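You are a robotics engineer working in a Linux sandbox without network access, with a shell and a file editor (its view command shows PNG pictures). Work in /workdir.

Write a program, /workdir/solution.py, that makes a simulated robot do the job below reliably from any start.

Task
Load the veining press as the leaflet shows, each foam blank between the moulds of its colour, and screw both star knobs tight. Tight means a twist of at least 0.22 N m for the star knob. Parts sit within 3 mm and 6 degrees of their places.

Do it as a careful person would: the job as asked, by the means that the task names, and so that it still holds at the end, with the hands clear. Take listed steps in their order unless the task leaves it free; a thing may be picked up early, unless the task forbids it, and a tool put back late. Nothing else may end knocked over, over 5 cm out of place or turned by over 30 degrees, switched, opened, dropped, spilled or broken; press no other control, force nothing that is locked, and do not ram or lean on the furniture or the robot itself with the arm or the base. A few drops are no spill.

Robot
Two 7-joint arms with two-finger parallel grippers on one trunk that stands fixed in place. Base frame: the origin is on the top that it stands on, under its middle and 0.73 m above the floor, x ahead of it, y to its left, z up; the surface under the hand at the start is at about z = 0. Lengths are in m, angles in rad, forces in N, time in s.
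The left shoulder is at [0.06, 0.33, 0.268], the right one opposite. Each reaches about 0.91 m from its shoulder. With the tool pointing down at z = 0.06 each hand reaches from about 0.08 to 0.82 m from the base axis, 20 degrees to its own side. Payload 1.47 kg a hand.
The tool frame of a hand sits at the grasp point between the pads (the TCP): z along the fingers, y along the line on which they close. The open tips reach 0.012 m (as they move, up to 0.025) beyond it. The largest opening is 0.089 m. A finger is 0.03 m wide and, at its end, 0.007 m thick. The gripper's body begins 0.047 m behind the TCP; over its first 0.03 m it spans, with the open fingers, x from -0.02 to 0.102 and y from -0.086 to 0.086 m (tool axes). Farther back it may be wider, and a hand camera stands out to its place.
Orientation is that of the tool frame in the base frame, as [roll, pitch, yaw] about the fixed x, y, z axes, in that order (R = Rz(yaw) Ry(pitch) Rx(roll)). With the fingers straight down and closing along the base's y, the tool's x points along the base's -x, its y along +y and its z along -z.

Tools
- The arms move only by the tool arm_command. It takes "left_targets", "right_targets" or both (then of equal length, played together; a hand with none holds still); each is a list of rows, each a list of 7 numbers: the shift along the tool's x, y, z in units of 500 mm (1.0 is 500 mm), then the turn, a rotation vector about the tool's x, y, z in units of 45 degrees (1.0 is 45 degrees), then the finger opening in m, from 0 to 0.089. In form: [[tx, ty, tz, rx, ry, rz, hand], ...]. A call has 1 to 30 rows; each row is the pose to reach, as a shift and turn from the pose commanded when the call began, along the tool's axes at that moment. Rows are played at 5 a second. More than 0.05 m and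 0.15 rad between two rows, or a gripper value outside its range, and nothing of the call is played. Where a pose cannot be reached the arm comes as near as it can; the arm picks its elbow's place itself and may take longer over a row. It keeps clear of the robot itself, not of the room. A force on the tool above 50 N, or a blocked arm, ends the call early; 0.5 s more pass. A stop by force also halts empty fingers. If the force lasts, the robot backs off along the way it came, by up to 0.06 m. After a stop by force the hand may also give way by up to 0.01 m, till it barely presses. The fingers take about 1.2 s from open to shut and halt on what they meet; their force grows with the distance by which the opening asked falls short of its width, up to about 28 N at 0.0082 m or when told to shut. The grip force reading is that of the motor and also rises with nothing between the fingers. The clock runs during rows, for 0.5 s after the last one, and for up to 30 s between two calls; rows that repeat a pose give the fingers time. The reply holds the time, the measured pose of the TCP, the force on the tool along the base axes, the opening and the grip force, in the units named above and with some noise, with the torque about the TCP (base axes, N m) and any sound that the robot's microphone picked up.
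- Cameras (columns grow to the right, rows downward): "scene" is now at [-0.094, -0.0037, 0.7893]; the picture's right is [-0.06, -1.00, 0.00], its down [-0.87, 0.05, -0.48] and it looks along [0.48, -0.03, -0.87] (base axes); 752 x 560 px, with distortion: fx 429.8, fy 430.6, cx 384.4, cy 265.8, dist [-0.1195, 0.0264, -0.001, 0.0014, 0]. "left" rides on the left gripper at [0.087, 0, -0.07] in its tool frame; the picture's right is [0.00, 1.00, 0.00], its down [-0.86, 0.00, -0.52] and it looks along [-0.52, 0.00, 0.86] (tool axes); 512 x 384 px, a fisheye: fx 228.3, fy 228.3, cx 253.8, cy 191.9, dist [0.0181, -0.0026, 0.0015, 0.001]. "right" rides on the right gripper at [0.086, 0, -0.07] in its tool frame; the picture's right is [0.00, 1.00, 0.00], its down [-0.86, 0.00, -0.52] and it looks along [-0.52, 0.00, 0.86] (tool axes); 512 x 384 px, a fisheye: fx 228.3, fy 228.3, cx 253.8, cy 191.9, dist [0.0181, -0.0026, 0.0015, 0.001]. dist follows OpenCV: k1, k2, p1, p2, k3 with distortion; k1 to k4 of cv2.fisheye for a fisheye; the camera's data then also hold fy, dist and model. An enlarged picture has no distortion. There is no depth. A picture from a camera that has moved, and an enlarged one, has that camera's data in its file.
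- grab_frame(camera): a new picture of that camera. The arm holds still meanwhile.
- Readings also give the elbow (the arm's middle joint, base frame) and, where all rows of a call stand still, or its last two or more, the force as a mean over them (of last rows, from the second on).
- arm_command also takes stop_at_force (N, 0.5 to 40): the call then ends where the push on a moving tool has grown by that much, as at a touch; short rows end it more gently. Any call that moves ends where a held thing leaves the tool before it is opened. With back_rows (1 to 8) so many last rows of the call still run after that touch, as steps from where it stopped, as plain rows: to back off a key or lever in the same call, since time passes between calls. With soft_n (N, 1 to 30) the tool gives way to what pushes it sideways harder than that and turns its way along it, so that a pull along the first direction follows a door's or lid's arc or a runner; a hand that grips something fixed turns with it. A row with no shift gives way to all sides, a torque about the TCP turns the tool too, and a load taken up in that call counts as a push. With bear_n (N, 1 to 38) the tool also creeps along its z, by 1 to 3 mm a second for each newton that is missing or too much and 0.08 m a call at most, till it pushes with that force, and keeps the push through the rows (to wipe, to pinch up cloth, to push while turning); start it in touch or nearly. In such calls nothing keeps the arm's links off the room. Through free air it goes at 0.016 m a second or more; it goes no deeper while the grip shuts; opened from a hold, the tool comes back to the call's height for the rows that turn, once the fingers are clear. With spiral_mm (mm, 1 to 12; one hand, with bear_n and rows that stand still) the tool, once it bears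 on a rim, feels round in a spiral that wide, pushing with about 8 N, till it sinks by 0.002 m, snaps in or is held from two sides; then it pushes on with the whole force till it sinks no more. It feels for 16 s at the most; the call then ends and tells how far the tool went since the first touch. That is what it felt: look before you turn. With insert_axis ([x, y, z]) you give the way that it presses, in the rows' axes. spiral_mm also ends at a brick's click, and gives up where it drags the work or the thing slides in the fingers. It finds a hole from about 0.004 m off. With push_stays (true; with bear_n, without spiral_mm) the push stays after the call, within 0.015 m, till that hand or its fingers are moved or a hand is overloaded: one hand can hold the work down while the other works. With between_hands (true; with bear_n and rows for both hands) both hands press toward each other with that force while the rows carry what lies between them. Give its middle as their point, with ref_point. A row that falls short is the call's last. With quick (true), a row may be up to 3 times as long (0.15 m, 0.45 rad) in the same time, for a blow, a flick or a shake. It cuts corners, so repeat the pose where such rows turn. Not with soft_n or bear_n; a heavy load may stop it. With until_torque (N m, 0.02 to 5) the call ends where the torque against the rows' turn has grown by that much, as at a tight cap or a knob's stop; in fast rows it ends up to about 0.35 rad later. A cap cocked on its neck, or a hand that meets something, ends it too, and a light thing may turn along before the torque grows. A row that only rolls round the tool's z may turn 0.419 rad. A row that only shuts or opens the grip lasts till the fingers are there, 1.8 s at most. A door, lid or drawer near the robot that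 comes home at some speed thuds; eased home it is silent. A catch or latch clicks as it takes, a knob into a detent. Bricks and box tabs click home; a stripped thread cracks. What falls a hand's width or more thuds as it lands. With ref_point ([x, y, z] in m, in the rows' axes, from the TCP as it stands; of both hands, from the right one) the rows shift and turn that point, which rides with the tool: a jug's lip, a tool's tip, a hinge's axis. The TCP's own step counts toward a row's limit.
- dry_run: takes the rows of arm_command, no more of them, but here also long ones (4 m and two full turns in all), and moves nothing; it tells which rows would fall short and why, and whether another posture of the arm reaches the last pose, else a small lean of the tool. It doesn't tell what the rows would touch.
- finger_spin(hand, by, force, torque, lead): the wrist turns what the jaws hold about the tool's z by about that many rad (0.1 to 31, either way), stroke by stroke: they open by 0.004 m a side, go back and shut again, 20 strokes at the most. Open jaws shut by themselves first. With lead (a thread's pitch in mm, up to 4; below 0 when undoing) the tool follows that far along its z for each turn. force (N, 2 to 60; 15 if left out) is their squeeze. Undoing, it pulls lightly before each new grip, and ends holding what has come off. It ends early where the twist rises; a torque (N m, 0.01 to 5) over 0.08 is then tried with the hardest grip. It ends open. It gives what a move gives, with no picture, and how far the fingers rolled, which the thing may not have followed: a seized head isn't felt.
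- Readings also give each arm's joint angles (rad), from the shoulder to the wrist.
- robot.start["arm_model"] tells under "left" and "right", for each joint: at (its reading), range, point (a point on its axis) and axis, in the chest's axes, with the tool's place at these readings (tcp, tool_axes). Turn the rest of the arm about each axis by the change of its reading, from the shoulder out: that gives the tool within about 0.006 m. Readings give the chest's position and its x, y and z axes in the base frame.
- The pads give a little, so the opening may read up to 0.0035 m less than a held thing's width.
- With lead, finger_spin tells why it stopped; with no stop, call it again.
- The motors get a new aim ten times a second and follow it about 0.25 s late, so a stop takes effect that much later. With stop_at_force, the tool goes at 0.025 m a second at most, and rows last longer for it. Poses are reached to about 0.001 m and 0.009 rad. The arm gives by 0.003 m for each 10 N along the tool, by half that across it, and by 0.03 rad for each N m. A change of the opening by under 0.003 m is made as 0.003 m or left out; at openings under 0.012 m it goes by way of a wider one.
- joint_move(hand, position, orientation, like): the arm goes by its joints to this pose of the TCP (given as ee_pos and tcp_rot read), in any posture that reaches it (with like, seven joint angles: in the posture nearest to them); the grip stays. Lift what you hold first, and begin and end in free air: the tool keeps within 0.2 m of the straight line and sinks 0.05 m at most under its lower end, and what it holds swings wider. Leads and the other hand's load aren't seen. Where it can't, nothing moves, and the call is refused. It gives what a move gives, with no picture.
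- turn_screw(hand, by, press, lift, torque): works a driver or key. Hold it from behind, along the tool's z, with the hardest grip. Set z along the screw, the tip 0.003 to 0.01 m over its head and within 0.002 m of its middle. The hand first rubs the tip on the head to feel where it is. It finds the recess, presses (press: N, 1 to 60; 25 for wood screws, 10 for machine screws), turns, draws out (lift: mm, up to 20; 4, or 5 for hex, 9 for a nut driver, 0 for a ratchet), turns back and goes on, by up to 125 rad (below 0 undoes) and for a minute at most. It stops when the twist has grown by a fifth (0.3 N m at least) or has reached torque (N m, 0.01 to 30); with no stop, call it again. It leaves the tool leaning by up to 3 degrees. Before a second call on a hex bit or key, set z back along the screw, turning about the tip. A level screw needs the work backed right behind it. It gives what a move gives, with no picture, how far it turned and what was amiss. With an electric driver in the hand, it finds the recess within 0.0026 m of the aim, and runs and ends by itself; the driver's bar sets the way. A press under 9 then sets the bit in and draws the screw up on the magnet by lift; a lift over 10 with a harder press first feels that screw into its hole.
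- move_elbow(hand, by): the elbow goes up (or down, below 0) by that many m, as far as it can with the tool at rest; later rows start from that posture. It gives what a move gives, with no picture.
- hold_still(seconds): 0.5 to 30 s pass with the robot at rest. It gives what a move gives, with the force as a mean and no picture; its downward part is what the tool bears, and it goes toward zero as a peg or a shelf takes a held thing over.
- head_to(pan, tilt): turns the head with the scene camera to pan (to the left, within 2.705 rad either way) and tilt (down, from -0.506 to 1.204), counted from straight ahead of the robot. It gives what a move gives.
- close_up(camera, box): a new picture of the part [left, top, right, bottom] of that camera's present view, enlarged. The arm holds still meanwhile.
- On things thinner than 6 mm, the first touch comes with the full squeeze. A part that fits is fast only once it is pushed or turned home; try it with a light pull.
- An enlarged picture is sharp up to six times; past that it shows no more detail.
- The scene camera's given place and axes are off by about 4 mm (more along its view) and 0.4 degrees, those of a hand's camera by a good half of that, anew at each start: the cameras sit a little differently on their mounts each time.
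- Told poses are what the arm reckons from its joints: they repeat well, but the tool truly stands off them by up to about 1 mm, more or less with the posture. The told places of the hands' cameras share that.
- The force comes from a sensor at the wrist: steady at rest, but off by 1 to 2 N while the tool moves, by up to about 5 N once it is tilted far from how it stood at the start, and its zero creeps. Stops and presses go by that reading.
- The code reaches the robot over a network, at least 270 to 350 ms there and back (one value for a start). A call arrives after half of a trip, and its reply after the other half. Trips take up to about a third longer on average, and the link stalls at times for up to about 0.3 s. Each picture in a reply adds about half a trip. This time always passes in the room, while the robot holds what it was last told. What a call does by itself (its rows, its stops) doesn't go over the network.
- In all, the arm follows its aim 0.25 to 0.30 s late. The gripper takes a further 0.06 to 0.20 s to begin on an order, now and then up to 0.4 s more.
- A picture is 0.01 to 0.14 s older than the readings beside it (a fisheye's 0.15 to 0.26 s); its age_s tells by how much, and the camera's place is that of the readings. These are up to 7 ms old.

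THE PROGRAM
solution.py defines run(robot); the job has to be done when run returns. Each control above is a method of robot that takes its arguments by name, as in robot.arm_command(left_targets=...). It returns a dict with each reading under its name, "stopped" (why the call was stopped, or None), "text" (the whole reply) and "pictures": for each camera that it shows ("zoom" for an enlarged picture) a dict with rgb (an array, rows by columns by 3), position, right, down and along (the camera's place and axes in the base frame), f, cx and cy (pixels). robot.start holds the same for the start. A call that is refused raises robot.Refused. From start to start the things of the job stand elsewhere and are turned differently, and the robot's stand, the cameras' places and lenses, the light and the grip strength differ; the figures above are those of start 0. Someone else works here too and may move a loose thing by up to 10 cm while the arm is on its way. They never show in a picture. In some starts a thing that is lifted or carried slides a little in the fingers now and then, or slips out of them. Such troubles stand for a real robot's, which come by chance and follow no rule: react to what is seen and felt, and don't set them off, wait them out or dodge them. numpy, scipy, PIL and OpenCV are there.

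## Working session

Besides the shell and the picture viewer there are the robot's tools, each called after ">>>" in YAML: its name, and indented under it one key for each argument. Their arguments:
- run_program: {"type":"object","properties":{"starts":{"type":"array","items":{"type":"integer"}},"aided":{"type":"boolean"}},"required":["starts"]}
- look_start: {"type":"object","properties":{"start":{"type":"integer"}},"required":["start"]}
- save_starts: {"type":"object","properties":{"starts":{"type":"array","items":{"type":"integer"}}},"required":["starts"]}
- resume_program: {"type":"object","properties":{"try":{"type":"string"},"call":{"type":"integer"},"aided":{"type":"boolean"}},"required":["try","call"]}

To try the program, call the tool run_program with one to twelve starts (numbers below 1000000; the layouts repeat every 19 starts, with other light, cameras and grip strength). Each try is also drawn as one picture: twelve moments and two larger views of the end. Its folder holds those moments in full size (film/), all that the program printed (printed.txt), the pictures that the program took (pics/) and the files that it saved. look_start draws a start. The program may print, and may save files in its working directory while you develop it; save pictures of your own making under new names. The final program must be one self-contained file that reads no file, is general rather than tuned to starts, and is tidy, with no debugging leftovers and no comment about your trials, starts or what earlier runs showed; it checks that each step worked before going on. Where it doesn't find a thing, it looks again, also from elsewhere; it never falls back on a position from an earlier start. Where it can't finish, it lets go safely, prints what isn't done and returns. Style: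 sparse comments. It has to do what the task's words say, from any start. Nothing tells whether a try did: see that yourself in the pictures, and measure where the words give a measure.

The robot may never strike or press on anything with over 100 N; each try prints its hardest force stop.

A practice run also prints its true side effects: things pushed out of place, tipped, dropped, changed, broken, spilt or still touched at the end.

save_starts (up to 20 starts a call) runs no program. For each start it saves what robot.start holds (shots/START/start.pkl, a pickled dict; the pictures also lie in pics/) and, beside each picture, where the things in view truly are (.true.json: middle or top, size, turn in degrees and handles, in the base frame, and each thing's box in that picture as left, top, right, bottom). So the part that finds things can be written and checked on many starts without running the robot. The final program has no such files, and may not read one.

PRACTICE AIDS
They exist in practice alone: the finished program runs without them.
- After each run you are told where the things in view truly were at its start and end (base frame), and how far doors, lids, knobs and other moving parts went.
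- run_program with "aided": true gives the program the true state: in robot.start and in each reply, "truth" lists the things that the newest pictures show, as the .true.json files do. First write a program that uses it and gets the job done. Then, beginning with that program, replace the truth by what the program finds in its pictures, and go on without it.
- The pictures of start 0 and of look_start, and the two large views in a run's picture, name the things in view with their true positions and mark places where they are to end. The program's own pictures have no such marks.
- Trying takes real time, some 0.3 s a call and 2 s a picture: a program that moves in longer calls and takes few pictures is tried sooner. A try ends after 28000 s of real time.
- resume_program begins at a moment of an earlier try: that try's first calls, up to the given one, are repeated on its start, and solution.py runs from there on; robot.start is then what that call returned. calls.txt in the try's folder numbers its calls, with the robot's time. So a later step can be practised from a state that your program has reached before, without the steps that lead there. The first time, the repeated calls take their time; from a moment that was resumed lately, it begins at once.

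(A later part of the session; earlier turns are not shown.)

```bash
cd /workdir && sed -n 1,400p src/e_task.py
```

```text
# ---------------------------------------------------------------- grasps

HOVER = 0.112
STEEPEST = 1.1
STUD_POINTS = MM * np.array([(0, y, z) for y in STUDS for z in range(35, 80, 4)])


class Grasp:
    """The tool's pose on a part, the part's width there, and what speaks against it."""

    def __init__(self, tips, R, width, cost):
        self.width, self.cost = width * MM, cost
        self.T = pose(np.array(tips) * MM, R) @ pose((0, 0, -tip_depth(self.width)))


def pinches(name):
    """Where a part can be pinched: yaw, place along x, width, cost, sideways shifts, heights of the tips."""
    if 'mould' in name:
        heights = (7.5, 11, 2.5) if 'lower' in name else (9, 12.5, 2.5)
        return [(k * 90, 0, 58 if k % 2 else 48, 0, (0, 9, -9), heights) for k in range(4)]
    if 'blank' in name:
        x, width = (-6.4, 29) if 'leaf' in name else (7.5, 33)
        return [(k * 180, x, width, 0, (0,), (-2.2,)) for k in range(2)]
    if name == 'bar':
        return [(k * 90, 0, 52, 0, (0, 15, -15, 30, -30, 45, -45, 70, -70, 98, -98), (2.5,)) for k in (1, 3)]
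    if name == 'knob':
        return [(k * 30, 0, 39 if k % 2 else 34.5, 3 * (k % 2), (0, 5, -5), (7, 2.5)) for k in range(12)]
    if name == 'sleeve':
        return [(k * 30, 0, 18, 0, (0, 3.5, -3.5, 7, -7), (14, 2.5)) for k in range(12)]
    return [(k * 30, 0, 24, 0, (0,), (-0.8, 1.0)) for k in range(12)]


@functools.cache
def grasps(shape):
    found, top = [], shape.size[2] / MM
    pitches = range(-165, 181, 15) if top > 15 else (0, 15, -15) if top > 10 else range(-90, 91, 15)
    for (yaw, x, width, cost, shifts, heights), pitch in itertools.product(pinches(shape.name), pitches):
        R = turn(2, math.radians(yaw))
        along, corner = math.cos(math.radians(pitch)), 16 * abs(math.sin(math.radians(pitch)))
        reach = 2 * (top < 10 and pitch != 0)
        if abs(along) < 0.3 or reach:
            levels = [top / 2]
        else:
            levels = [h + corner for h in heights] if along > 0 else [top - heights[-1] - corner]
        for shift, (rank, z) in itertools.product(shifts, enumerate(levels)):
            if z < top - 2 or len(levels) == 1 or rank == len(levels) - 1:
                axes = R @ DOWN @ turn(1, math.radians(pitch))
                found.append(Grasp(R @ (shift, 0, z) + (x, 0, 0) + reach * axes[:, 2], axes, width,
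                                   cost + 7 * abs(shift) * MM / shape.radius + 1.2 * rank + reach))
    # Off a bare floor, only the corners of the pads get hold of a blank.
    pitches = (12, -12, 25, -25, 40, -40) if 'blank' in shape.name else ()
    for (yaw, x, width, *_), pitch in itertools.product(pinches(shape.name), pitches):
        axes = turn(2, math.radians(yaw)) @ DOWN @ turn(1, math.radians(pitch))
        found.append(Grasp((x, 0, 0.4 + 2 * abs(axes[2, 0])) + 14 * np.sign(axes[2, 0]) * axes[:, 0], axes, width, 1))
    return found


def lean(T):
    return math.acos(min(1.0, -T[2, 2]))


def lean_cost(T):
    return 6 * lean(T)


def cramped(point):
    """How much too near a place is to the arms' feet."""
    return 0.6 * (max(0.0, 0.27 - norm(abs(point[:2]) - SHOULDER[:2])) + max(0.0, 0.22 - point[0]))


def variants(shape, T):
    """The poses in which a part looks the same."""
    period = shape.period or math.pi / 6
    return [T @ pose(R=turn(2, k * period)) for k in range(round(2 * math.pi / period))]


def nearest_variant(shape, T, like):
    yaw = yaw_of(inverse(T) @ like)
    return T @ pose(R=turn(2, yaw - wrap(yaw, shape.period) if shape.period else yaw))


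Plan = namedtuple('Plan', 'cost arm thing grasp opening joints goal goals steepest')


class Handler:
    """Takes parts up and lays them down."""

    def __init__(self, robot):
        self.rig = Rig(robot)
        self.failed, self.tried, self.source = [], [], None

    def surroundings(self, thing=None, floor=0.0):
        """The solids round a part: those that a hand may touch from above, and those to keep off."""
        solids = [TABLE] + self.rig.board.solids() + self.rig.obstacles(thing)
        level = max(BOARD_TOP, floor) + 0.0012
        return [s for s in solids if s.top < level], [s for s in solids if s.top >= level]

    def hand_gap(self, T, opening, solids):
        floors, walls = solids
        points = carry(T, hand_points(opening))
        if clearance(points, floors) < 0.0002:
            return 0.0
        studs = carry(inverse(T) @ self.rig.base.T, STUD_POINTS)
        return min(clearance(points, walls, 0.008), clearance(studs, BODY_SOLIDS) - 0.005)

    def rate(self, arm, T, openings, solids):
        """The cost of bringing the hand down to a pose, with the posture and the opening for it."""
        options = [(np.inf, None)]
        for rank, opening in enumerate(openings):
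            gap = self.hand_gap(T, opening, solids)
            options += [(3 * (1 - gap / 0.008) ** 2 + 0.4 * rank ** 2, opening)] * int(gap > 0.0008)
        cost, opening = min(options, key=first)
        if opening:
            joints, strained = arm.posture(T)
            if joints is not None:
                high = arm.posture(shifted(T, (HOVER + 0.04 - T[2, 3]) * UP), joints)[0]
                if high is not None and abs(high - joints).max() < 0.9:
                    return cost + strained + 0.3 * strain(high) + lean_cost(T), joints, opening
        return np.inf, None, None

    def landing(self, arm, hold, width, goals, steepest, solids, known):
        """The cheapest of the goals for a part that is held so, and its cost."""
        best = np.inf, None
        for goal in goals:
            T = goal @ hold
            key = arm.name, width, T.round(3).tobytes()
            if lean(T) < steepest and abs(T[2, 1]) < 0.3 and lean_cost(T) < best[0]:
                if key not in known:
                    known[key] = self.rate(arm, T, [width + 0.006], solids)[0]
                best = min(best, (known[key], goal), key=first)
        return best

    def covered(self, thing):
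        higher = [t for t in self.rig.loose if t.middle[2] > thing.middle[2] + 0.003]
        return clearance(thing.points, [s for t in higher for s in t.shadows()]) < -0.002

    def plan(self, thing, goals, arms, steepest):
        """The best way for one of the arms to take a thing and to lay it in one of the goal poses."""
        if self.covered(thing):
            return None
        solids, there = self.surroundings(thing, thing.points[:, 2].min()), self.surroundings(thing)
        best, known, options = None, {}, []
        ups = np.array([goal[2, :3] for goal in goals])
        for arm, grasp in itertools.product(arms, grasps(thing.shape)):
            T, least = thing.T @ grasp.T, math.acos(min(1.0, (-ups @ grasp.T[:3, 2]).max()))
            if lean(T) < STEEPEST and abs(T[2, 1]) < 0.7 and least < steepest:
                cost = grasp.cost + 4 * max(0.0, arm.side * (T[1, 3] - self.rig.base.T[1, 3]) + 0.05)
                cost += 2 * self.failed.count((arm, grasp)) + 6 * abs(T[2, 1])
                cost += 0.4 * norm(spin_of(T[:3, :3] @ arm.aim[:3, :3].T))
                options.append((cost + lean_cost(T) + 6 * least, cost, arm, grasp, T))
        for bound, cost, arm, grasp, T in sorted(options, key=first):
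            if best and bound >= best.cost:
                break
            more, joints, opening = self.rate(arm, T, grasp.width + np.array([0.014, 0.009, 0.005]), solids)
            if cost + more < (best.cost if best else np.inf):
                last, goal = self.landing(arm, grasp.T, grasp.width, goals, steepest, there, known)
                if cost + more + last < (best.cost if best else np.inf):
                    best = Plan(cost + more + last, arm, thing, grasp, opening, joints, goal, goals, steepest)
        return best

    def above(self, arm, T, height=HOVER):
        """The pose over T at which the hand and its load are that high."""
        points = hand_points(arm.opening)
        if arm.held:
            points = np.concatenate([points, carry(arm.held.T, arm.held.shape.corners)])
        return shifted(T, (height - carry(T, points)[:, 2].min()) * UP)

    def rise(self, arm):
        T = self.above(arm, arm.aim)
        if T[2, 3] > arm.aim[2, 3] + 0.002:
            arm.move(T, step=0.016)

    def approach(self, plan):
        """Brings the open hand over the thing and looks closely; returns the plan as it stands after that."""
        rig, arm, thing = self.rig, plan.arm, plan.thing
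        rig.park(arm.other)
        for _ in range(3):
            self.failed.append((arm, plan.grasp))
            arm.travel(self.above(arm, thing.T @ plan.grasp.T), plan.joints)
            self.failed.pop()
            arm.grip(plan.opening)
            if not rig.inspect(arm, thing):
                raise Trouble(f'the {thing.shape.name} is not where it was')
            plan = self.plan(thing, plan.goals, [arm], plan.steepest)
            if not plan:
                raise Trouble(f'the {thing.shape.name} cannot be taken as planned')
            T = thing.T @ plan.grasp.T
            if norm(spin_of(T[:3, :3] @ arm.aim[:3, :3].T)) < 0.35 and norm((T - arm.aim)[:2, 3]) < 0.03:
                break
        else:
            arm.travel(self.above(arm, T), plan.joints)
        arm.grip(plan.opening)
        return plan

    def feel_floor(self, arm, T, width):
        """Touches the floor near the pose T, and leaves the tips room to sink as they shut to the width."""
        arm.move(shifted(T, -0.004 * UP), guard=3, gently=0.009)
        sink = tip_depth(width) - tip_depth(arm.width)
        if sink > 0.0016:
            arm.move(shifted(arm.aim, (sink - 0.0005) * UP))

    def pick(self, plan):
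        plan = self.approach(plan)
        rig, arm, thing, width = self.rig, plan.arm, plan.thing, plan.grasp.width
        name, T = thing.shape.name, thing.T @ plan.grasp.T
        self.failed.append((arm, plan.grasp))
        entry = shifted(T, 0.025 * (UP - T[:3, 1] * T[2, 1]))
        arm.move(self.above(arm, entry, HOVER - 0.015))
        blocked = abs(T[2, 1]) > 0.04 and arm.move(entry, guard=5)
        hand = carry(T, hand_points(width))
        scant = 'blank' in name and hand[:, 2].min() > thing.middle[2] - 0.0015
        low = clearance(hand, self.surroundings(thing, thing.points[:, 2].min())[0]) < 0.0015
        if (low or scant) and not blocked:
            self.feel_floor(arm, T, width)
        elif not blocked:
            arm.move(T, guard=5, gently=0.004)
        if arm.tool[2, 3] > T[2, 3] + 0.0035:
            raise Trouble(f'the fingers met something over the {name}')
        arm.grip(width - (0.0045 if 'blank' in name else 0.012))
        if abs(arm.width - width) > (0.006 if name == 'knob' else 0.003) or arm.reading('finger_force') < 3:
            arm.grip(plan.opening)
            raise Trouble(f'the fingers missed the {name}')
        rig.loose.remove(thing)
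        self.source = thing.T
        arm.held, arm.held_width = Thing(thing.shape, inverse(arm.tool) @ thing.T), arm.width
        self.rise(arm)
        self.failed.pop()
        return plan

    def measure_hold(self, arm):
        """Measures how the part lies in the fingers."""
        held, tool = arm.held, arm.tool
        shape, before = held.shape, tool @ held.T
        if shape.radius > 0.1:
            shots = [arm.look(carry(before, (0, y * MM, 0.012)), 0.045) for y in STUDS]
        else:
            shots = [arm.look(carry(before, shape.middle), shape.radius + 0.01)]
        arm.check_hold()
        axes, best = tool[:3, :3], (0, None)
        slides = itertools.product((0, -0.005, 0.005), (0, 0.004, 0.008), (0, -0.2, 0.2))
        for x, z, pitch in sorted(slides, key=np.count_nonzero):
            guess = tool @ pose((x, 0, z + 0.02), turn(1, pitch)) @ pose((0, 0, -0.02)) @ held.T
            T, found, share = refine(shots, shape, guess, [0.004, 0.0015, 0.004, 0.01, 0.12, 0.03], 3 * MM, axes=axes)
            best = max(best, (found * (share > 0.1), T), key=first)
            if best[0] > 0.85:
                break
        found, T = best
        if found < 0.72:
            raise Trouble(f'the {shape.name} does not show in the fingers')
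        tilt = np.cross(T[:3, 2], before[:3, 2])
        if norm(tilt) < 0.04 and shape.radius < 0.1:
            guess = lying(shape, carry(T, shape.middle), spin(tilt) @ T[:3, :3])
            T = refine(shots, shape, guess, [0.004, 0.0015, 0.002, 0.002, 0.004, 0.03], 1.5 * MM, axes=axes)[0]
        held.T = inverse(tool) @ T
        return found

    def release(self, arm):
        thing, arm.held = Thing(arm.held.shape, arm.tool @ arm.held.T), None
        self.rig.last_seen[thing.shape.name] = thing.middle
        arm.grip(arm.held_width + 0.007)
        self.rise(arm)
        return thing

    def spots(self, shape, near, but=None):
        """A few free and level places for a part, near a point."""
        rig, solids, options = self.rig, self.rig.obstacles(but), []
        long = shape.radius > 0.1
        radius, spine = (0.03, np.outer(np.arange(-4, 5) * 0.026, (0, 1, 0))) if long else (shape.radius, np.zeros((1, 3)))
        for x, y in itertools.product(np.arange(0.15, rig.board.T[0, 3] + 0.14, 0.02), np.arange(-0.42, 0.45, 0.02)):
            point = np.array([x, y + rig.board.T[1, 3], 0.008])
            gap = clearance(point + spine, solids, 0.1 + radius) - radius
            rim = lift(circle(radius, n=4), 0)
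            grounds = {rig.ground(point + p) for p in np.concatenate([spine[0] + rim, spine[-1] + rim])}
            if gap > 0.012 and len(grounds) == 1:
                options.append((gap - 0.08 * norm(point - near) - cramped(point), point * (1, 1, 0) + grounds.pop() * UP))
        chosen = []
        for _, point in sorted(options, key=lambda option: -option[0]):
            if len(chosen) < 5 and all(norm(point - other) > 0.08 for other in chosen):
                chosen.append(point)
        return chosen

    def resting(self, thing, but=None):
        """Lists of poses for a part at free places: first upright, then otherwise, at last as it now leans."""
        shape = thing.shape
        yaws = np.arange(0, 2 * math.pi, math.pi if shape.radius > 0.1 else math.pi / 6)
        spots = self.spots(shape, thing.middle, but)

        def rank(R):
            return round(abs(R[2, 2]) if shape.flip else R[2, 2])

        groups = [list(turns) for _, turns in itertools.groupby(shape.rests, rank)]
        for turns in groups + [[turn(2, -yaw_of(thing.T)) @ thing.T[:3, :3]]] if spots else ():
            yield [lying(shape, spot + (standing(shape, R) + 0.003) * UP, turn(2, yaw) @ R)
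                   for R in turns for spot in spots for yaw in yaws]

    def lay_down(self, arm, goal):
        T = goal @ inverse(arm.held.T)
        arm.travel(self.above(arm, T), arm.posture(T)[0])
        with suppress(Trouble):
            self.measure_hold(arm)
        if not arm.held:
            raise Trouble('a part slipped out')
        T = goal @ inverse(arm.held.T)
        arm.move(self.above(arm, T, HOVER - 0.015))
        arm.move(shifted(T, -0.007 * UP), guard=4, gently=0.01)
        self.rig.enter(self.release(arm))

    def put_aside(self, arm):
        """Lays down what the hand holds, at a free place or else where it came from."""
        for goals in self.resting(Thing(arm.held.shape, arm.tool @ arm.held.T)):
            goal = self.landing(arm, inverse(arm.held.T), arm.held_width, goals, STEEPEST, self.surroundings(), {})[1]
            if goal is not None:
                with suppress(Trouble):
                    self.lay_down(arm, goal)
            if not arm.held:
                return
        self.lay_down(arm, shifted(self.source, 0.003 * UP))

    def shift(self, thing):
        """Moves a part to a free place, as near to upright as one grasp allows; returns whether it could."""
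        for goals in self.resting(thing, thing):
            plan = self.plan(thing, goals, self.rig.arms.values(), STEEPEST)
            if plan:
                plan = self.pick(plan)
                self.lay_down(plan.arm, plan.goal)
                return True
        return False

    def slides(self, thing):
        """The level shifts that take a part into more open room, best first."""
        rig, points = self.rig, thing.points + 0.0015 * UP
        solids = [s for s in rig.obstacles(thing) + rig.board.solids() if s.top > points[:, 2].min()]
        around, options = rig.obstacles(thing), []

        def merit(by):
            gaps = clearances((points + by) * (1, 1, 0), around, 0.04)
            return 0.5 * gaps.min() + gaps.mean() - cramped(thing.middle + by) - 0.03 * norm(by)

        least, now = min(clearance(points, solids) - MM, 2 * MM), merit(np.zeros(3))
        for way in lift(circle(0.01, n=16), 0):
            for by in np.outer(range(1, 14), way):
                if clearance(points + by, solids) < least:
                    break
                if len({rig.ground(p + by) for p in points[::8]} | {rig.ground(thing.middle)}) == 1:
                    options.append((now - merit(by), by))
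        return [by for loss, by in sorted(options, key=first) if loss < -0.002]

    def plan_drag(self, thing):
        """An arm, its pose with the shut fingertips on a part, and a shift; None where there is none."""
        top = np.append(thing.middle[:2], thing.points[:, 2].max() + MM)
        solids, hands = self.surroundings(thing, top[2] - 0.002), []
        for arm, k, pitch in itertools.product(self.rig.arms.values(), range(12), (0, 0.45, -0.45)):
            R = turn(2, k * math.pi / 6) @ DOWN @ turn(1, pitch)
            T = pose(top, R) @ pose((0.016 * np.sign(R[2, 0].round(3)), 0, -tip_depth(0)))
            cost, joints, _ = self.rate(arm, T, [MM], solids)
            hands += [(cost, arm, T, joints)] * int(cost < np.inf)
        for by, (_, arm, T, joints) in itertools.product(self.slides(thing)[:30], sorted(hands, key=first)[:16]):
            if all(self.hand_gap(shifted(T, share * by), MM, solids) > 0.0008 for share in np.linspace(1, 0.1, 10)):
                last = arm.posture(shifted(T, by), joints)[0]
                if last is not None and abs(last - joints).max() < 0.9:
                    return arm, T, joints, by

    def drag(self, thing):
        """Slides a part into the open under the fingertips; returns whether it could."""
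        rig, plan = self.rig, not self.covered(thing) and self.plan_drag(thing)
        if plan:
            rig.view_from(plan[0], thing.middle, 0.15)
            if not rig.inspect(plan[0], thing):
                raise Trouble(f'the {thing.shape.name} is not where it was')
            plan = self.plan_drag(thing)
        if not plan:
            return False
        arm, T, joints, by = plan
        rig.park(arm.other)
        arm.travel(self.above(arm, T), joints)
        arm.grip(0.0)
        depth = min(T[2, 3] + 0.004 - thing.middle[2], 0.004 + 0.03 * (abs(thing.T[2, 2]) < 0.99))
        arm.move(shifted(T, -depth * UP), guard=3, gently=depth + 0.004)
        if arm.tool[2, 3] > T[2, 3] + 0.004:
            raise Trouble(f'the fingers met something over the {thing.shape.name}')
        start = arm.aim
        rows = [arm.row(shifted(start, max(0.0, share) * by)) for share in np.linspace(-0.1, 1, 28)]
        arm.play(rows, shifted(start, by), bear_n=4)
        thing.T = shifted(thing.T, 0.95 * (arm.tool - start)[:3, 3] * (1, 1, 0))
        self.rise(arm)
        arm.grip(0.05)
        rig.inspect(arm, thing)
        return True

    def free(self, thing):
        """Makes a part easier to take: moves it or, if it is hemmed in, a neighbour."""
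        gaps = {t: clearance(thing.points, t.shadows(), 0.06) for t in self.rig.loose if t is not thing}
        near = sorted((t for t in gaps if gaps[t] < 0.06), key=gaps.get)
        ways = [(way, t) for t in [thing] + near for way in (self.shift, self.drag)]
        for way, t in sorted(ways, key=lambda option: self.tried.count((option[0], option[1].shape)) // 2):
            self.tried.append((way, t.shape))
            if way(t):
                return
            self.tried.pop()
```

```bash
cd /workdir && sed -n 400,700p src/e_task.py
```

```text
            self.tried.pop()
        self.rig.forget(thing)
        raise Trouble(f'the {thing.shape.name} cannot be taken')


# ---------------------------------------------------------------- the job

STUD_TOP = 0.079
KNOB_DOWN = 0.061
STAR, STROKE = math.pi / 3, 4 * math.pi / 3
SINK = 1.25 * MM * STROKE / (2 * math.pi)
TWIST = 0.37  # N m, well over the 0.22 asked for


class Seat:
    """A place in the press: its pose on the base, and the height at which a part enters it."""

    def __init__(self, name, y, z, mouth, on=None):
        self.name, self.shape, self.on = name, SHAPES[name], on
        self.T, self.mouth = pose((0, y * MM, z * MM)), mouth * MM
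        self.on_stud = self.mouth >= STUD_TOP - MM


def leaflet():
    lower = {kind: Seat(f'lower {kind} mould', y, 12, 17) for kind, y in POCKETS.items()}
    return [*lower.values(),
            *(Seat(f'{kind} blank', y, 23, 30, lower[kind]) for kind, y in POCKETS.items()),
            *(Seat(f'upper {kind} mould', y, 25, 30, lower[kind]) for kind, y in POCKETS.items()),
            *(Seat('sleeve', y, 12, 79) for y in STUDS), Seat('bar', 0, 44, 79),
            *(Seat('washer', y, 56, 79) for y in STUDS), *(Seat('knob', y, 69, 79) for y in STUDS)]


class Job(Handler):
    def __init__(self, robot):
        super().__init__(robot)
        self.seats, self.tight = leaflet(), []

    def seat_pose(self, seat):
        """Where the part is to lie, in the base's frame."""
        if seat.on:
            return self.rig.seated[seat.on].T @ inverse(seat.on.T) @ seat.T
        return seat.T

    def aim_at(self, arm, seat):
        """The tool pose that puts the held part on its seat."""
        goal = nearest_variant(seat.shape, self.rig.base.T @ self.seat_pose(seat), arm.tool @ arm.held.T)
        return goal @ inverse(arm.held.T)

    def measure_mould(self, seat, shots):
        """Measures the lower mould that a blank or an upper mould goes into."""
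        rig, mould = self.rig, self.rig.seated[seat.on]
        T, found, share = refine(shots, mould.shape, rig.base.T @ mould.T, [0.002, 0.002, 3e-4, 0.002, 0.002, 0.03],
                                 2 * MM, rig.base.solids())
        if found > 0.75 and share > 0.5:
            mould.T = level(inverse(rig.base.T) @ T)

    def insert(self, arm, seat, goal):
        """Lowers the held part on to its seat and lets go."""
        rig = self.rig
        aside = np.array([math.copysign(0.085, arm.aim[0, 3] - goal[0, 3]) * (seat.name == 'bar'), 0, 0])
        T = goal @ inverse(arm.held.T)
        arm.travel(shifted(self.above(arm, T), aside), arm.posture(T)[0])
        depth = seat.mouth - seat.T[2, 3]
        for attempt in range(6):
            self.measure_hold(arm)
            mouth = carry(rig.base.T, seat.T[:3, 3] * (1, 1, 0) + seat.mouth * UP)
            shots = rig.measure_base(arm, mouth - 0.02 * UP * seat.on_stud if seat.name != 'bar' else None)
            if seat.on:
                self.measure_mould(seat, shots[1:])
            T = self.aim_at(arm, seat)
            arm.move(shifted(T, (arm.aim[2, 3] - T[2, 3]) * UP))
            if attempt == 0 and not seat.on_stud:
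                arm.move(shifted(T, (depth + 0.018) * UP), guard=6)
                continue
            if 'blank' in seat.name:
                arm.move(self.above(arm, T, mouth[2] + 0.0012), guard=4, gently=0.004)
                break
            entered = depth - 0.0045 if seat.on_stud else 0.002
            arm.move(shifted(T, (depth - 0.006 if seat.on_stud else -0.0015) * UP), guard=4, gently=0.011)
            if arm.tool[2, 3] - T[2, 3] > entered and attempt >= 2:
                arm.play([arm.row(arm.aim)] * 3, arm.aim, bear_n=8, spiral_mm=3)
                arm.aim = arm.tool
                arm.check_hold()
                T = shifted(arm.aim, (T[2, 3] - arm.aim[2, 3]) * UP)
            if arm.tool[2, 3] - T[2, 3] < entered:
                if seat.on_stud:
                    arm.move(shifted(T, -(0.004 if seat.name == 'knob' else 0.001) * UP), guard=5, gently=0.006)
                break
            arm.move(shifted(arm.aim, (T[2, 3] + depth + 0.022 - arm.aim[2, 3]) * UP))
            if seat.name == 'bar':
                arm.move(shifted(arm.aim, aside))
        else:
            raise Trouble(f'the {seat.name} does not go in')
        self.release(arm)

    def view_seat(self, arm, seat):
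        """The pose, on the base, of the part on a seat; None where none shows there."""
        rig, shape = self.rig, seat.shape
        known = rig.seated.get(seat)
        expected = rig.seated[seat] = known or Thing(shape, self.seat_pose(seat))
        try:
            middle = carry(rig.base.T, expected.middle)
            shot = rig.measure_base(arm, middle if shape.radius < 0.1 else None, shape.radius + 0.015)[-1]
        finally:
            del rig.seated[seat]
            others = rig.blockers()
            rig.seated.update({seat: known} if known else {})
        want = rig.base.T @ expected.T
        if seat.on:
            others = [s for s in others if s.top > want[2, 3] + 0.012]
        if 'blank' in seat.name:
            cavity = CAVITIES[seat.name.split()[0]]
            others.append(Mouth(carry(want, np.concatenate([lift(cavity, 6.5), lift(cavity, 7.5)]) * MM)))
            if veins(shot, carry(want, lift(0.5 * cavity, 0) * MM)) > 0.04:
                return None
        guesses = [want]
        if seat.name == 'knob':
            guesses = [want @ pose((0, 0, z), turn(2, k * math.pi / 18)) for k in range(6) for z in (0, -0.004, 0.004)]
        T, found, share = max((refine([shot], shape, G, [0.003, 0.003, 0.004, 0.05, 0.05, 0.1], 3 * MM, others)
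                               for G in guesses), key=lambda r: r[1])
        if found > 0.65 and share > 0.3 and colour_miss(shot, shape, T) < 0.3:
            return inverse(rig.base.T) @ T

    def check_seat(self, arm, seat, views=(None, 1.6, -2.6)):
        """Looks whether the seat holds its part as it should, and enters it in the list if so."""
        rig, want = self.rig, self.seat_pose(seat)
        for turned in views:
            if turned is not None:
                rig.view_from(arm, carry(rig.base.T, want[:3, 3]), 0.17, turned)
            T = self.view_seat(arm, seat)
            if T is not None:
                error = inverse(want) @ T
                straight = error[2, 2] > 0.996 and (abs(yaw_of(error)) < 0.08 or seat.shape.period < 1.1)
                if straight and norm(error[:2, 3]) < 0.0025 and abs(error[2, 3]) < 0.003:
                    rig.seated[seat] = Thing(seat.shape, level(T))
                    return True
        return False

    def find(self, seat):
        """Accounts for a missing part, which may lie on this seat."""
        rig = self.rig
        place = carry(rig.base.T, seat.T[:3, 3])
        if norm((rig.last_seen.get(seat.name, place + 1) - place)[:2]) < 0.03:
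            if self.check_seat(rig.nearer_arm(place), seat, (0,)):
                return
        rig.recover(seat.name)
        there = [t for t in rig.loose if t.shape is seat.shape and norm(t.T[:3, 3] - place) < 0.006]
        if there or rig.missing(seat.name) > 0:
            rig.loose = [t for t in rig.loose if t not in there]
            if self.check_seat(rig.nearer_arm(place), seat, (0, 1.6)):
                return
            rig.loose += there
        if rig.missing(seat.name) > 0:
            lids = [t for t in rig.loose if t.shape.size[0] > 1.2 * seat.shape.size[0] and t.middle[2] > 0.017]
            if not any(self.shift(t) for t in sorted(lids, key=lambda t: -t.shape.radius)):
                raise Trouble(f'the {seat.name} is nowhere to be seen')

    def fill(self, seat):
        """Takes one step toward having the part on its seat."""
        rig = self.rig
        things = [t for t in rig.loose if t.shape is seat.shape]
        if not things or (rig.missing(seat.name) > 0 and seat.name in rig.last_seen):
            return self.find(seat)
        raised = shifted(rig.base.T @ self.seat_pose(seat), (0.015 if 'blank' in seat.name else 0.002 if seat.name != 'washer' else 0.005) * UP)
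        plans = [self.plan(t, variants(seat.shape, raised), rig.arms.values(), 0.55) for t in things]
        if not any(plans):
            return self.free(things[0])
        plan = self.pick(min(filter(None, plans), key=lambda p: p.cost))
        self.insert(plan.arm, seat, plan.goal)
        if not self.check_seat(plan.arm, seat):
            raise Trouble(f'the {seat.name} does not sit right')
        del rig.last_seen[seat.name]
        self.tried = []

    def measure_knob(self, arm, seat):
        knob, T = self.rig.seated[seat], self.view_seat(arm, seat)
        if T is None:
            raise Trouble('a knob does not show on its stud')
        knob.T = nearest_variant(knob.shape, level(T), knob.T)

    def reach_knob(self, arm, seat):
        """Brings the open fingers round a knob, with the wrist turned back for a stroke."""
        rig, knob = self.rig, self.rig.seated[seat]
        rig.park(arm.other)
        holds = [Grasp((0, 0, 7), turn(2, k * STAR) @ DOWN, 34.5, 0).T for k in range(6)]
        postures = [arm.posture(rig.base.T @ knob.T @ hold, centred=True) for hold in holds]
        (joints, cost), hold = min(zip(postures, holds), key=lambda option: option[0][1])
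        if joints is None:
            raise Trouble('a knob is out of reach')
        hold = hold @ pose(R=turn(2, -STROKE / 2))
        arm.travel(self.above(arm, rig.base.T @ knob.T @ hold), joints - np.eye(7)[6] * arm.side * STROKE / 2)
        arm.grip(0.05)
        self.measure_knob(arm, seat)
        T = rig.base.T @ knob.T @ hold
        arm.move(self.above(arm, T, HOVER - 0.005))
        if arm.move(T, guard=5):
            raise Trouble('the fingers met something over a knob')

    def run_down(self, arm, knob):
        """Turns a knob stroke by stroke; returns whether it came to a stop."""
        strokes = (knob.T[2, 3] - KNOB_DOWN) / SINK
        for stroke in range(round(strokes) + 3):
            if abs(arm.width - 0.034) > 0.004:
                raise Trouble('the fingers missed a knob')
            start = arm.aim
            stopped = arm.roll(STROKE, 0.4 if stroke < strokes - 2 else 0.2, 0.0012, until_torque=0.12)
            turned = wrap(yaw_of(inverse(start) @ arm.aim) - STROKE / 2) + STROKE / 2
            sunk = min(SINK * turned / STROKE, max(0.0, knob.T[2, 3] - KNOB_DOWN))
            knob.T = knob.T @ pose(-sunk * UP, turn(2, -turned))
            back = round(turned / STAR) * STAR
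            if back > 0:
                arm.roll(-back, 0.4, sunk - (start[2, 3] - arm.aim[2, 3]), [0.05], [0.05, 0.0])
            if stopped:
                return True
        return False

    def tighten(self, arm, idle):
        """Turns on in small steps; returns whether the twist that tells a tight knob was felt."""
        for step in range(26):
            arm.roll(0.045, 0.4, after=[0.0] * 2)
            if step >= 8 and arm.reading('moment')[2] - idle < 0.1:
                break
            if arm.reading('moment')[2] - idle > TWIST:
                arm.play([arm.row(arm.aim)] * 3, arm.aim)
                if arm.reading('moment')[2] - idle > 0.9 * TWIST:
                    return True
        return False

    def screw(self, seat):
        """Screws a knob down and tight, and sees that it then sits on its washer."""
        arm, knob = self.rig.arms['left'], self.rig.seated[seat]
        self.reach_knob(arm, seat)
        idle = arm.reading('moment')[2]
        arm.grip(0.0)
        tight = self.run_down(arm, knob) and self.tighten(arm, idle)
        arm.grip(0.05)
        self.rise(arm)
        self.measure_knob(arm, seat)
        if tight and knob.T[2, 3] > KNOB_DOWN + 0.0018:
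            raise Trouble('a knob has stuck short of its washer')
        if tight:
            self.tight.append(seat)

    def regroup(self, trouble):
        """Gets both hands empty and clear after a step has failed."""
        rig = self.rig
        for arm in rig.arms.values():
            arm.aim = arm.tool
            if not arm.held and arm.reading('finger_force') > 2:
                arm.grip(arm.width + 0.012)
            self.rise(arm)
            if arm.held:
                self.put_aside(arm)
        if isinstance(trouble, Moved) and rig.surveyed:
            rig.find_base(rig.overview()[0])

    def persist(self, what, step, done, tries=20):
        trouble = None
        for _ in range(tries):
            try:
                if trouble:
                    self.regroup(trouble)
                    trouble = None
                if not done():
                    step()
                if done():
                    return
            except Trouble as caught:
                print(f'{what}: {caught}')
                trouble = trouble if isinstance(trouble, Moved) else caught
        raise Trouble(what)

    def work(self):
        rig = self.rig
        self.persist('finding the press', rig.survey, lambda: rig.surveyed, 4)
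        for seat in self.seats:
            self.persist(f'placing the {seat.name}', lambda: self.fill(seat), lambda: seat in rig.seated)
        for seat in (self.seats[-2], self.seats[-1], self.seats[-2]):
            count = self.tight.count(seat)
            self.persist('screwing a knob', lambda: self.screw(seat), lambda: self.tight.count(seat) > count, 10)

    def finish(self):
        """Leaves the hands empty and clear, and tells what is not done."""
        with suppress(Trouble):
            self.regroup(None)
        for arm in self.rig.arms.values():
            with suppress(Trouble):
                self.rig.park(arm)
        left = [f'placing the {seat.name}' for seat in self.seats if seat not in self.rig.seated]
        left += ['tightening a knob' for seat in self.seats[-2:] if seat not in self.tight]
        print('Not done: ' + ', '.join(left) if left else 'The press is loaded and both knobs are tight.')


def run(robot):
    job = Job(robot)
    try:
        job.work()
    except Trouble as trouble:
        print('Gave up', trouble)
    job.finish()
```

```bash
cd /workdir && cat src/c_arm.py
```

```text
# ---------------------------------------------------------------- the arms

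SHOULDER = np.array([0.06, 0.33, 0.2679])
UPPER_ARM, FOREARM = np.array([0.0525, 0, 0.293]), np.array([-0.0775, 0, 0.3425])
WRIST, TOOL = np.array([-0.076, 0, 0.097]), 0.1498
HALF_TURN, DOWN = np.diag([-1.0, -1.0, 1.0]), np.diag([-1.0, 1.0, -1.0])
JOINT_RANGE = (-2.6, -1.7, -2.0, 0.55, -1.7, 0.15, -3), (2.6, 1.7, 2.0, 3.08, 1.7, 2.9, 3)
WIDEST = 0.089
HAND_BALLS = np.array([(0, 0, -0.2, 0.05), (0, 0, -0.12, 0.055), (0, 0.045, -0.065, 0.04), (0, -0.045, -0.065, 0.04),
                       (0.087, 0, -0.08, 0.03), (-0.04, 0, -0.1, 0.03), (0, 0.035, 0, 0.028), (0, -0.035, 0, 0.028)])
BALL_RADII = np.append([0.062, 0.05, 0.05, 0.058, 0.058, 0.055, 0.05, 0.05, 0.05], HAND_BALLS[:, 3])


class Trouble(Exception):
    """A step did not work; it may on another attempt."""


class Moved(Trouble):
    """The press has to be found again."""


def downward(p, yaw=0.0):
    """A tool pose with the fingers down; at yaw 0 the camera is on the robot's side."""
    return pose(p, turn(2, yaw) @ DOWN)


def tip_depth(opening):
    return math.sqrt(0.055 ** 2 - (opening / 2 - 0.009) ** 2) - 0.0299


def box_points(xs, ys, zs, step):
    axes = [np.linspace(a, b, math.ceil(abs(b - a) / step) + 1) for a, b in (xs, ys, zs)]
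    return np.stack(np.meshgrid(*axes), -1).reshape(-1, 3)


FINGER = ((0, 7), (4, 7.5), (8, 8.5), (14, 11), (20, 13), (30, 17), (40, 21), (50, 27), (60, 34), (75, 48))
# palm, bracket, housing, camera, junction box, wrist
HAND_BOXES = MM * np.array([((-21, 21), (-50, 50), (-62, -42)), ((21, 45), (-30, 30), (-62, -46)),
                            ((-38, 38), (-55, 55), (-120, -62)), ((30, 108), (-22, 22), (-100, -58)),
                            ((-62, -38), (-35, 35), (-120, -78)), ((-60, 60), (-60, 60), (-200, -120))])
BODY_SOLIDS = [Solid(box_points(*box, 1)) for box in HAND_BOXES]
BODY = np.concatenate([box_points(*box, 0.014 if box[2, 1] > -0.1 else 0.04) for box in HAND_BOXES])


def finger_points(opening, side, step=0.0055):
    return np.concatenate([box_points((-0.016, 0.016), side * (opening / 2 + np.array([0, thick * MM])),
                                      [tip_depth(opening) - up * MM] * 2, step) for up, thick in FINGER])


@functools.lru_cache(64)
def hand_points(opening):
    return np.concatenate([finger_points(opening, 1), finger_points(opening, -1), BODY])


def hand_solids(opening):
    palm = Solid(box_points((-0.022, 0.022), (-0.06, 0.06), (-0.08, -0.041), 1))
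    return [Solid(finger_points(opening - 0.002, side, 1)) for side in (1, -1)] + [palm]


def links(side, q):
    """The tool's place and axes and the balls that enclose the arm, for rows of joint angles."""
    shoulder = SHOULDER * (1, -side, 1)
    R2 = turn(2, side * q[:, 0]) @ turn(1, q[:, 1])
    R3 = R2 @ turn(2, side * q[:, 2])
    R4 = R3 @ turn(1, q[:, 3])
    R6 = R4 @ turn(2, side * q[:, 4]) @ turn(1, q[:, 5])
    R = R6 @ turn(2, side * q[:, 6]) @ HALF_TURN
    elbow = shoulder + R3 @ UPPER_ARM
    wrist = elbow + R4 @ FOREARM
    tcp = wrist + R6 @ WRIST + R[..., 2] * TOOL
    housing = elbow - side * 0.075 * R4[..., 1]
    balls = [shoulder + side * 0.07 * R2[..., 1], 0.6 * shoulder + 0.4 * elbow, 0.3 * shoulder + 0.7 * elbow,
             elbow, housing, 0.7 * housing + 0.3 * wrist, 0.35 * housing + 0.65 * wrist,
             wrist + 0.04 * R6[..., 1], wrist - 0.04 * R6[..., 1]]
    return tcp, R, np.stack(balls + [tcp + R @ b for b in HAND_BALLS[:, :3]], 1)


def solutions(side, T):
    """The joint angles that reach a tool pose with the wrist bent down, in steps of the last joint."""
    q7 = np.linspace(-2.9, 2.9, 233)
    R6 = T[:3, :3] @ HALF_TURN @ turn(2, -side * q7)
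    d = T[:3, 3] - T[:3, 2] * TOOL - R6 @ WRIST - SHOULDER * (1, -side, 1)
    a, b = norm(UPPER_ARM), norm(FOREARM)
    straight = math.atan2(UPPER_ARM[0], UPPER_ARM[2]) - math.atan2(FOREARM[0], FOREARM[2])
    with np.errstate(invalid='ignore'):
        q4 = straight + np.arccos((norm(d) ** 2 - a * a - b * b) / (2 * a * b))
        d4 = turn(1, -q4) @ UPPER_ARM + FOREARM
        d6 = np.einsum('nji,nj->ni', R6, d)
        q6 = wrap(-np.arccos(d4[:, 2] / np.hypot(d6[:, 0], d6[:, 2])) - np.arctan2(d6[:, 0], d6[:, 2]))
    d5 = np.einsum('nij,nj->ni', turn(1, q6), d6)
    q5 = wrap(np.arctan2(0, d4[:, 0]) - np.arctan2(d5[:, 1], d5[:, 0]))
    R3 = R6 @ turn(1, -q6) @ turn(2, -q5) @ turn(1, -q4)
    q = np.concatenate([np.stack([side * np.arctan2(lean * R3[:, 1, 2], lean * R3[:, 0, 2]),
                                  lean * np.arccos(R3[:, 2, 2].clip(-1, 1)),
                                  side * np.arctan2(lean * R3[:, 2, 1], -lean * R3[:, 2, 0]), q4, side * q5, q6, q7], 1)
                        for lean in (1, -1)])
    upright = abs(q[:, 1]) < 0.03  # there the first and the third joint share one axis
    q[upright, 0], q[upright, 2] = wrap(q[upright, 0] + q[upright, 2]), 0
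    return q[(q > JOINT_RANGE[0]).all(1) & (q < JOINT_RANGE[1]).all(1)]


def strain(q):
    """How far postures are from an easy one, with the elbow up and no joint near its end."""
    over = np.maximum(abs(q) - (1.5, 1.0, 0, 2.85, 0, 2.3, 2.2), 0)
    return over ** 2 @ (3, 2, 0.7, 25, 0.2, 3, 4)


class Arm:
    def __init__(self, rig, name):
        self.rig, self.name, self.side = rig, name, 1 if name == 'right' else -1
        self.aim, self.opening = self.tool, min(self.width, WIDEST)
        self.correction = np.eye(4)
        self.held, self.held_width = None, 0.0
        self.parked = self.joints
        picture = rig.robot.start['pictures'][name]
        self.lens = picture
        self.mount = inverse(self.tool) @ Shot(picture).told

    def reading(self, key):
        return np.array(self.rig.state[f'{self.name}_{key}'], float)

    @property
    def tool(self):
        return pose(self.reading('ee_pos'), Rotation.from_euler('xyz', self.reading('tcp_rot')).as_matrix())

    @property
    def joints(self):
        return self.reading('joint angles')

    @property
    def width(self):
        return float(self.reading('gripper_width'))

    @property
    def other(self):
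        return self.rig.arms['left' if self.name == 'right' else 'right']

    def room(self, q, others):
        """The least distance of each posture from the walls, the mast, the other arm and the arm's own foot."""
        balls = links(self.side, q)[2]
        low, high = self.rig.walls
        gaps = [np.minimum(balls - low, high - balls)[..., :2].min(2) - BALL_RADII,
                balls[:, :10, 2] - BALL_RADII[:10] - 0.07, norm(balls[..., :2]) - 0.06 - BALL_RADII]
        for side in (1, -1):
            foot = balls[:, 7:] - SHOULDER * (1, side, 1)
            foot[..., 2] = np.maximum(foot[..., 2], 0)
            gaps.append(norm(foot) - 0.06 - BALL_RADII[7:])
        theirs = links(-self.side, others[None])[2][0]
        gaps.append((norm(balls[:, :, None] - theirs) - BALL_RADII).min(2) - BALL_RADII)
        gaps.append((norm(balls[:, 9:, None] - balls[:, None, :3]) - BALL_RADII[:3]).min(2) - BALL_RADII[9:] + 0.015)
        return np.concatenate(gaps, 1).min(1)

    def posture(self, T, near=None, centred=False):
        """The best joint angles for a tool pose, with the other arm parked, and their cost."""
        q = solutions(self.side, T)
        if len(q):
            cost = strain(q) if near is None else 0.2 * strain(q) + 3 * norm(q - near) ** 2
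            cost = cost + 3 * centred * q[:, 6] ** 2
            order = np.argsort(cost)[:160]
            q, room = q[order], self.room(q[order], self.other.parked)
            cost = np.where(room > 0.012, cost[order] + 40 * np.maximum(0.035 - room, 0), np.inf)
            if np.isfinite(cost.min()):
                return q[cost.argmin()], cost.min()
        return None, np.inf

    def path_room(self, start, end, solids):
        """The least room for the arm between two postures; -1 where the hand would stray or hit something."""
        share = np.linspace(0, 1, max(6, math.ceil(abs(end - start).max() / 0.04)))[:, None]
        q = start + share * (end - start)
        places, axes, _ = links(self.side, q)
        line = places[0] + share * (places[-1] - places[0])
        if norm(places[:, None] - line).min(1).max() > 0.17 or places[:, 2].min() < line[:, 2].min() - 0.04:
            return -1
        points = hand_points(self.opening)[::3]
        if self.held:
            points = np.concatenate([points, self.held.points[::3]])
        gaps = [min(clearance(p, solids), p[:, 2].min() - 0.02)
                for p in (carry(pose(*link), points) for link in zip(places, axes))]
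        if min(gaps) < min(0.012, gaps[0] - 0.002, gaps[-1] - 0.002):
            return -1
        room = self.room(q, self.other.joints)
        return room.min() + max(0.0, 0.015 - room[0])

    def route(self, T, near):
        """The poses and postures on a clear way to a pose."""
        start, goal = self.joints, self.posture(T, near)[0]
        if goal is None:
            raise Trouble('a pose is out of reach')
        here, solids, halfway = self.tool, self.rig.obstacles(), (start + goal) / 2
        middle = pose((here + T)[:3, 3] / 2 + (0.04, 0, 0.03), links(self.side, halfway[None])[1][0])
        home = downward((0.36, -self.side * 0.2, 0.26), self.side * math.pi / 2)
        steps = (0, 0, 0.1), (0.08, 0, 0.06)
        stops = [*((shifted(here, by), start) for by in steps), (middle, halfway), (home, None),
                 *((shifted(T, by), goal) for by in steps[::-1])]
        stops = [(V, self.posture(V, like)[0]) for V, like in stops]
        stops = [(here, start)] + [stop for stop in stops if stop[1] is not None] + [(T, goal)]
        room = functools.cache(lambda a, b: self.path_room(stops[a][1], stops[b][1], solids))
        last = len(stops) - 1
        for margin, n in itertools.product((0.011, 0.002), range(last)):
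            for vias in itertools.combinations(range(1, last), n):
                if all(room(a, b) > margin for a, b in zip((0, *vias), (*vias, last))):
                    return [stops[k] for k in (*vias, last)]
        raise Trouble('there is no clear way')

    def travel(self, T, near=None):
        """Goes by the joints to a pose in free air."""
        for V, q in self.route(T, near):
            stop = self.rig.call('joint_move', hand=self.name, position=V[:3, 3].tolist(), like=q.tolist(),
                                 orientation=Rotation.from_matrix(V[:3, :3]).as_euler('xyz').tolist())['stopped']
            self.aim = self.tool
            self.check_hold()
            if stop or norm(self.aim[:3, 3] - V[:3, 3]) > 0.006:
                raise Trouble(f'the {self.name} arm did not arrive: {stop}')

    def row(self, T, opening=None):
        step = inverse(self.aim) @ T
        return [*(step[:3, 3] / 0.5).tolist(), *(spin_of(step[:3, :3]) / (math.pi / 4)).tolist(),
                float(self.opening if opening is None else opening)]

    def play(self, rows, end, **options):
        """Plays rows that lead to the pose end; returns why they stopped, or None."""
        stop = self.rig.call('arm_command', **{self.name + '_targets': rows}, **options)['stopped']
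        miss = inverse(end) @ self.tool
        reached = not stop and norm(miss[:3, 3]) < 2.2 * MM and norm(spin_of(miss[:3, :3])) < 0.02
        self.aim = end if reached else self.tool
        return stop

    def move(self, T, guard=None, gently=0.0, step=0.02):
        """Moves straight to a pose, the last stretch gently; returns whether something stopped it."""
        shift, twist = T[:3, 3] - self.aim[:3, 3], spin_of(T[:3, :3] @ self.aim[:3, :3].T)
        slow = min(gently / max(norm(shift), 1e-6), 1.0)
        n = max(math.ceil(max(norm(shift) / step, norm(twist) / 0.12) * (1 - slow)), int(slow < 1))
        shares = [(1 - slow) * k / n for k in range(1, n + 1)]
        n = min(math.ceil(slow * norm(shift) / (1.3 * MM)), 30 - n)
        shares += [1 - slow + slow * k / n for k in range(1, n + 1)]
        rows = [self.row(pose(self.aim[:3, 3] + s * shift, spin(s * twist) @ self.aim[:3, :3])) for s in shares or [1]]
        stop = self.play(rows, T, **({'stop_at_force': guard} if guard else {}))
        self.check_hold()
        if not stop and norm(self.tool[:3, 3] - T[:3, 3]) > 0.005:
            raise Trouble(f'the {self.name} arm fell short')
        return bool(stop)

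    def roll(self, angle, step, push=0.0, before=(), after=(), **options):
        """Pushes along the tool's z and rolls round it, between two lists of openings; returns whether it stopped."""
        n = math.ceil(abs(angle) / step)
        self.opening = before[-1] if before else self.opening
        rows = [[0, 0, 0, 0, 0, 0, opening] for opening in before]
        rows += [[0, 0, push / 0.5, 0, 0, angle * k / n / (math.pi / 4), self.opening] for k in range(n + 1)]
        rows += [rows[-1][:6] + [opening] for opening in after]
        self.opening = rows[-1][6]
        return bool(self.play(rows, self.aim @ pose((0, 0, push), turn(2, angle)), **options))

    def grip(self, opening):
        opening = float(np.clip(opening, 0, WIDEST))
        if abs(opening - self.opening) > 0.001:
            self.opening = opening
            self.play([self.row(self.aim)], self.aim)

    def check_hold(self):
        if self.held and (self.width < self.held_width - 0.004 or self.reading('finger_force') < 2):
            name, self.held = self.held.shape.name, None
            self.rig.last_seen[name] = self.tool[:3, 3] * (1, 1, 0)
            raise Trouble(f'the {name} slipped out')

    def look(self, point, radius):
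        """An enlarged picture of the ball of that radius round a point."""
        tool = self.tool
        x, y, z = local = carry(inverse(tool @ self.correction @ self.mount), point)
        off_axis = max(math.hypot(x, y), 1e-9)
        uv = self.lens['f'] * math.atan2(off_axis, z) / off_axis * local[:2] + (self.lens['cx'], self.lens['cy'])
        half = max(self.lens['f'] * math.atan(radius / norm(local)), 30)
        picture = self.rig.close_up(self.name, self.lens, uv, np.array([half, half]))
        blockers = [s.at(tool) for s in hand_solids(self.width)]
        return Shot(picture, tool @ self.correction @ inverse(tool), self.rig.casts[self.name], blockers)
```

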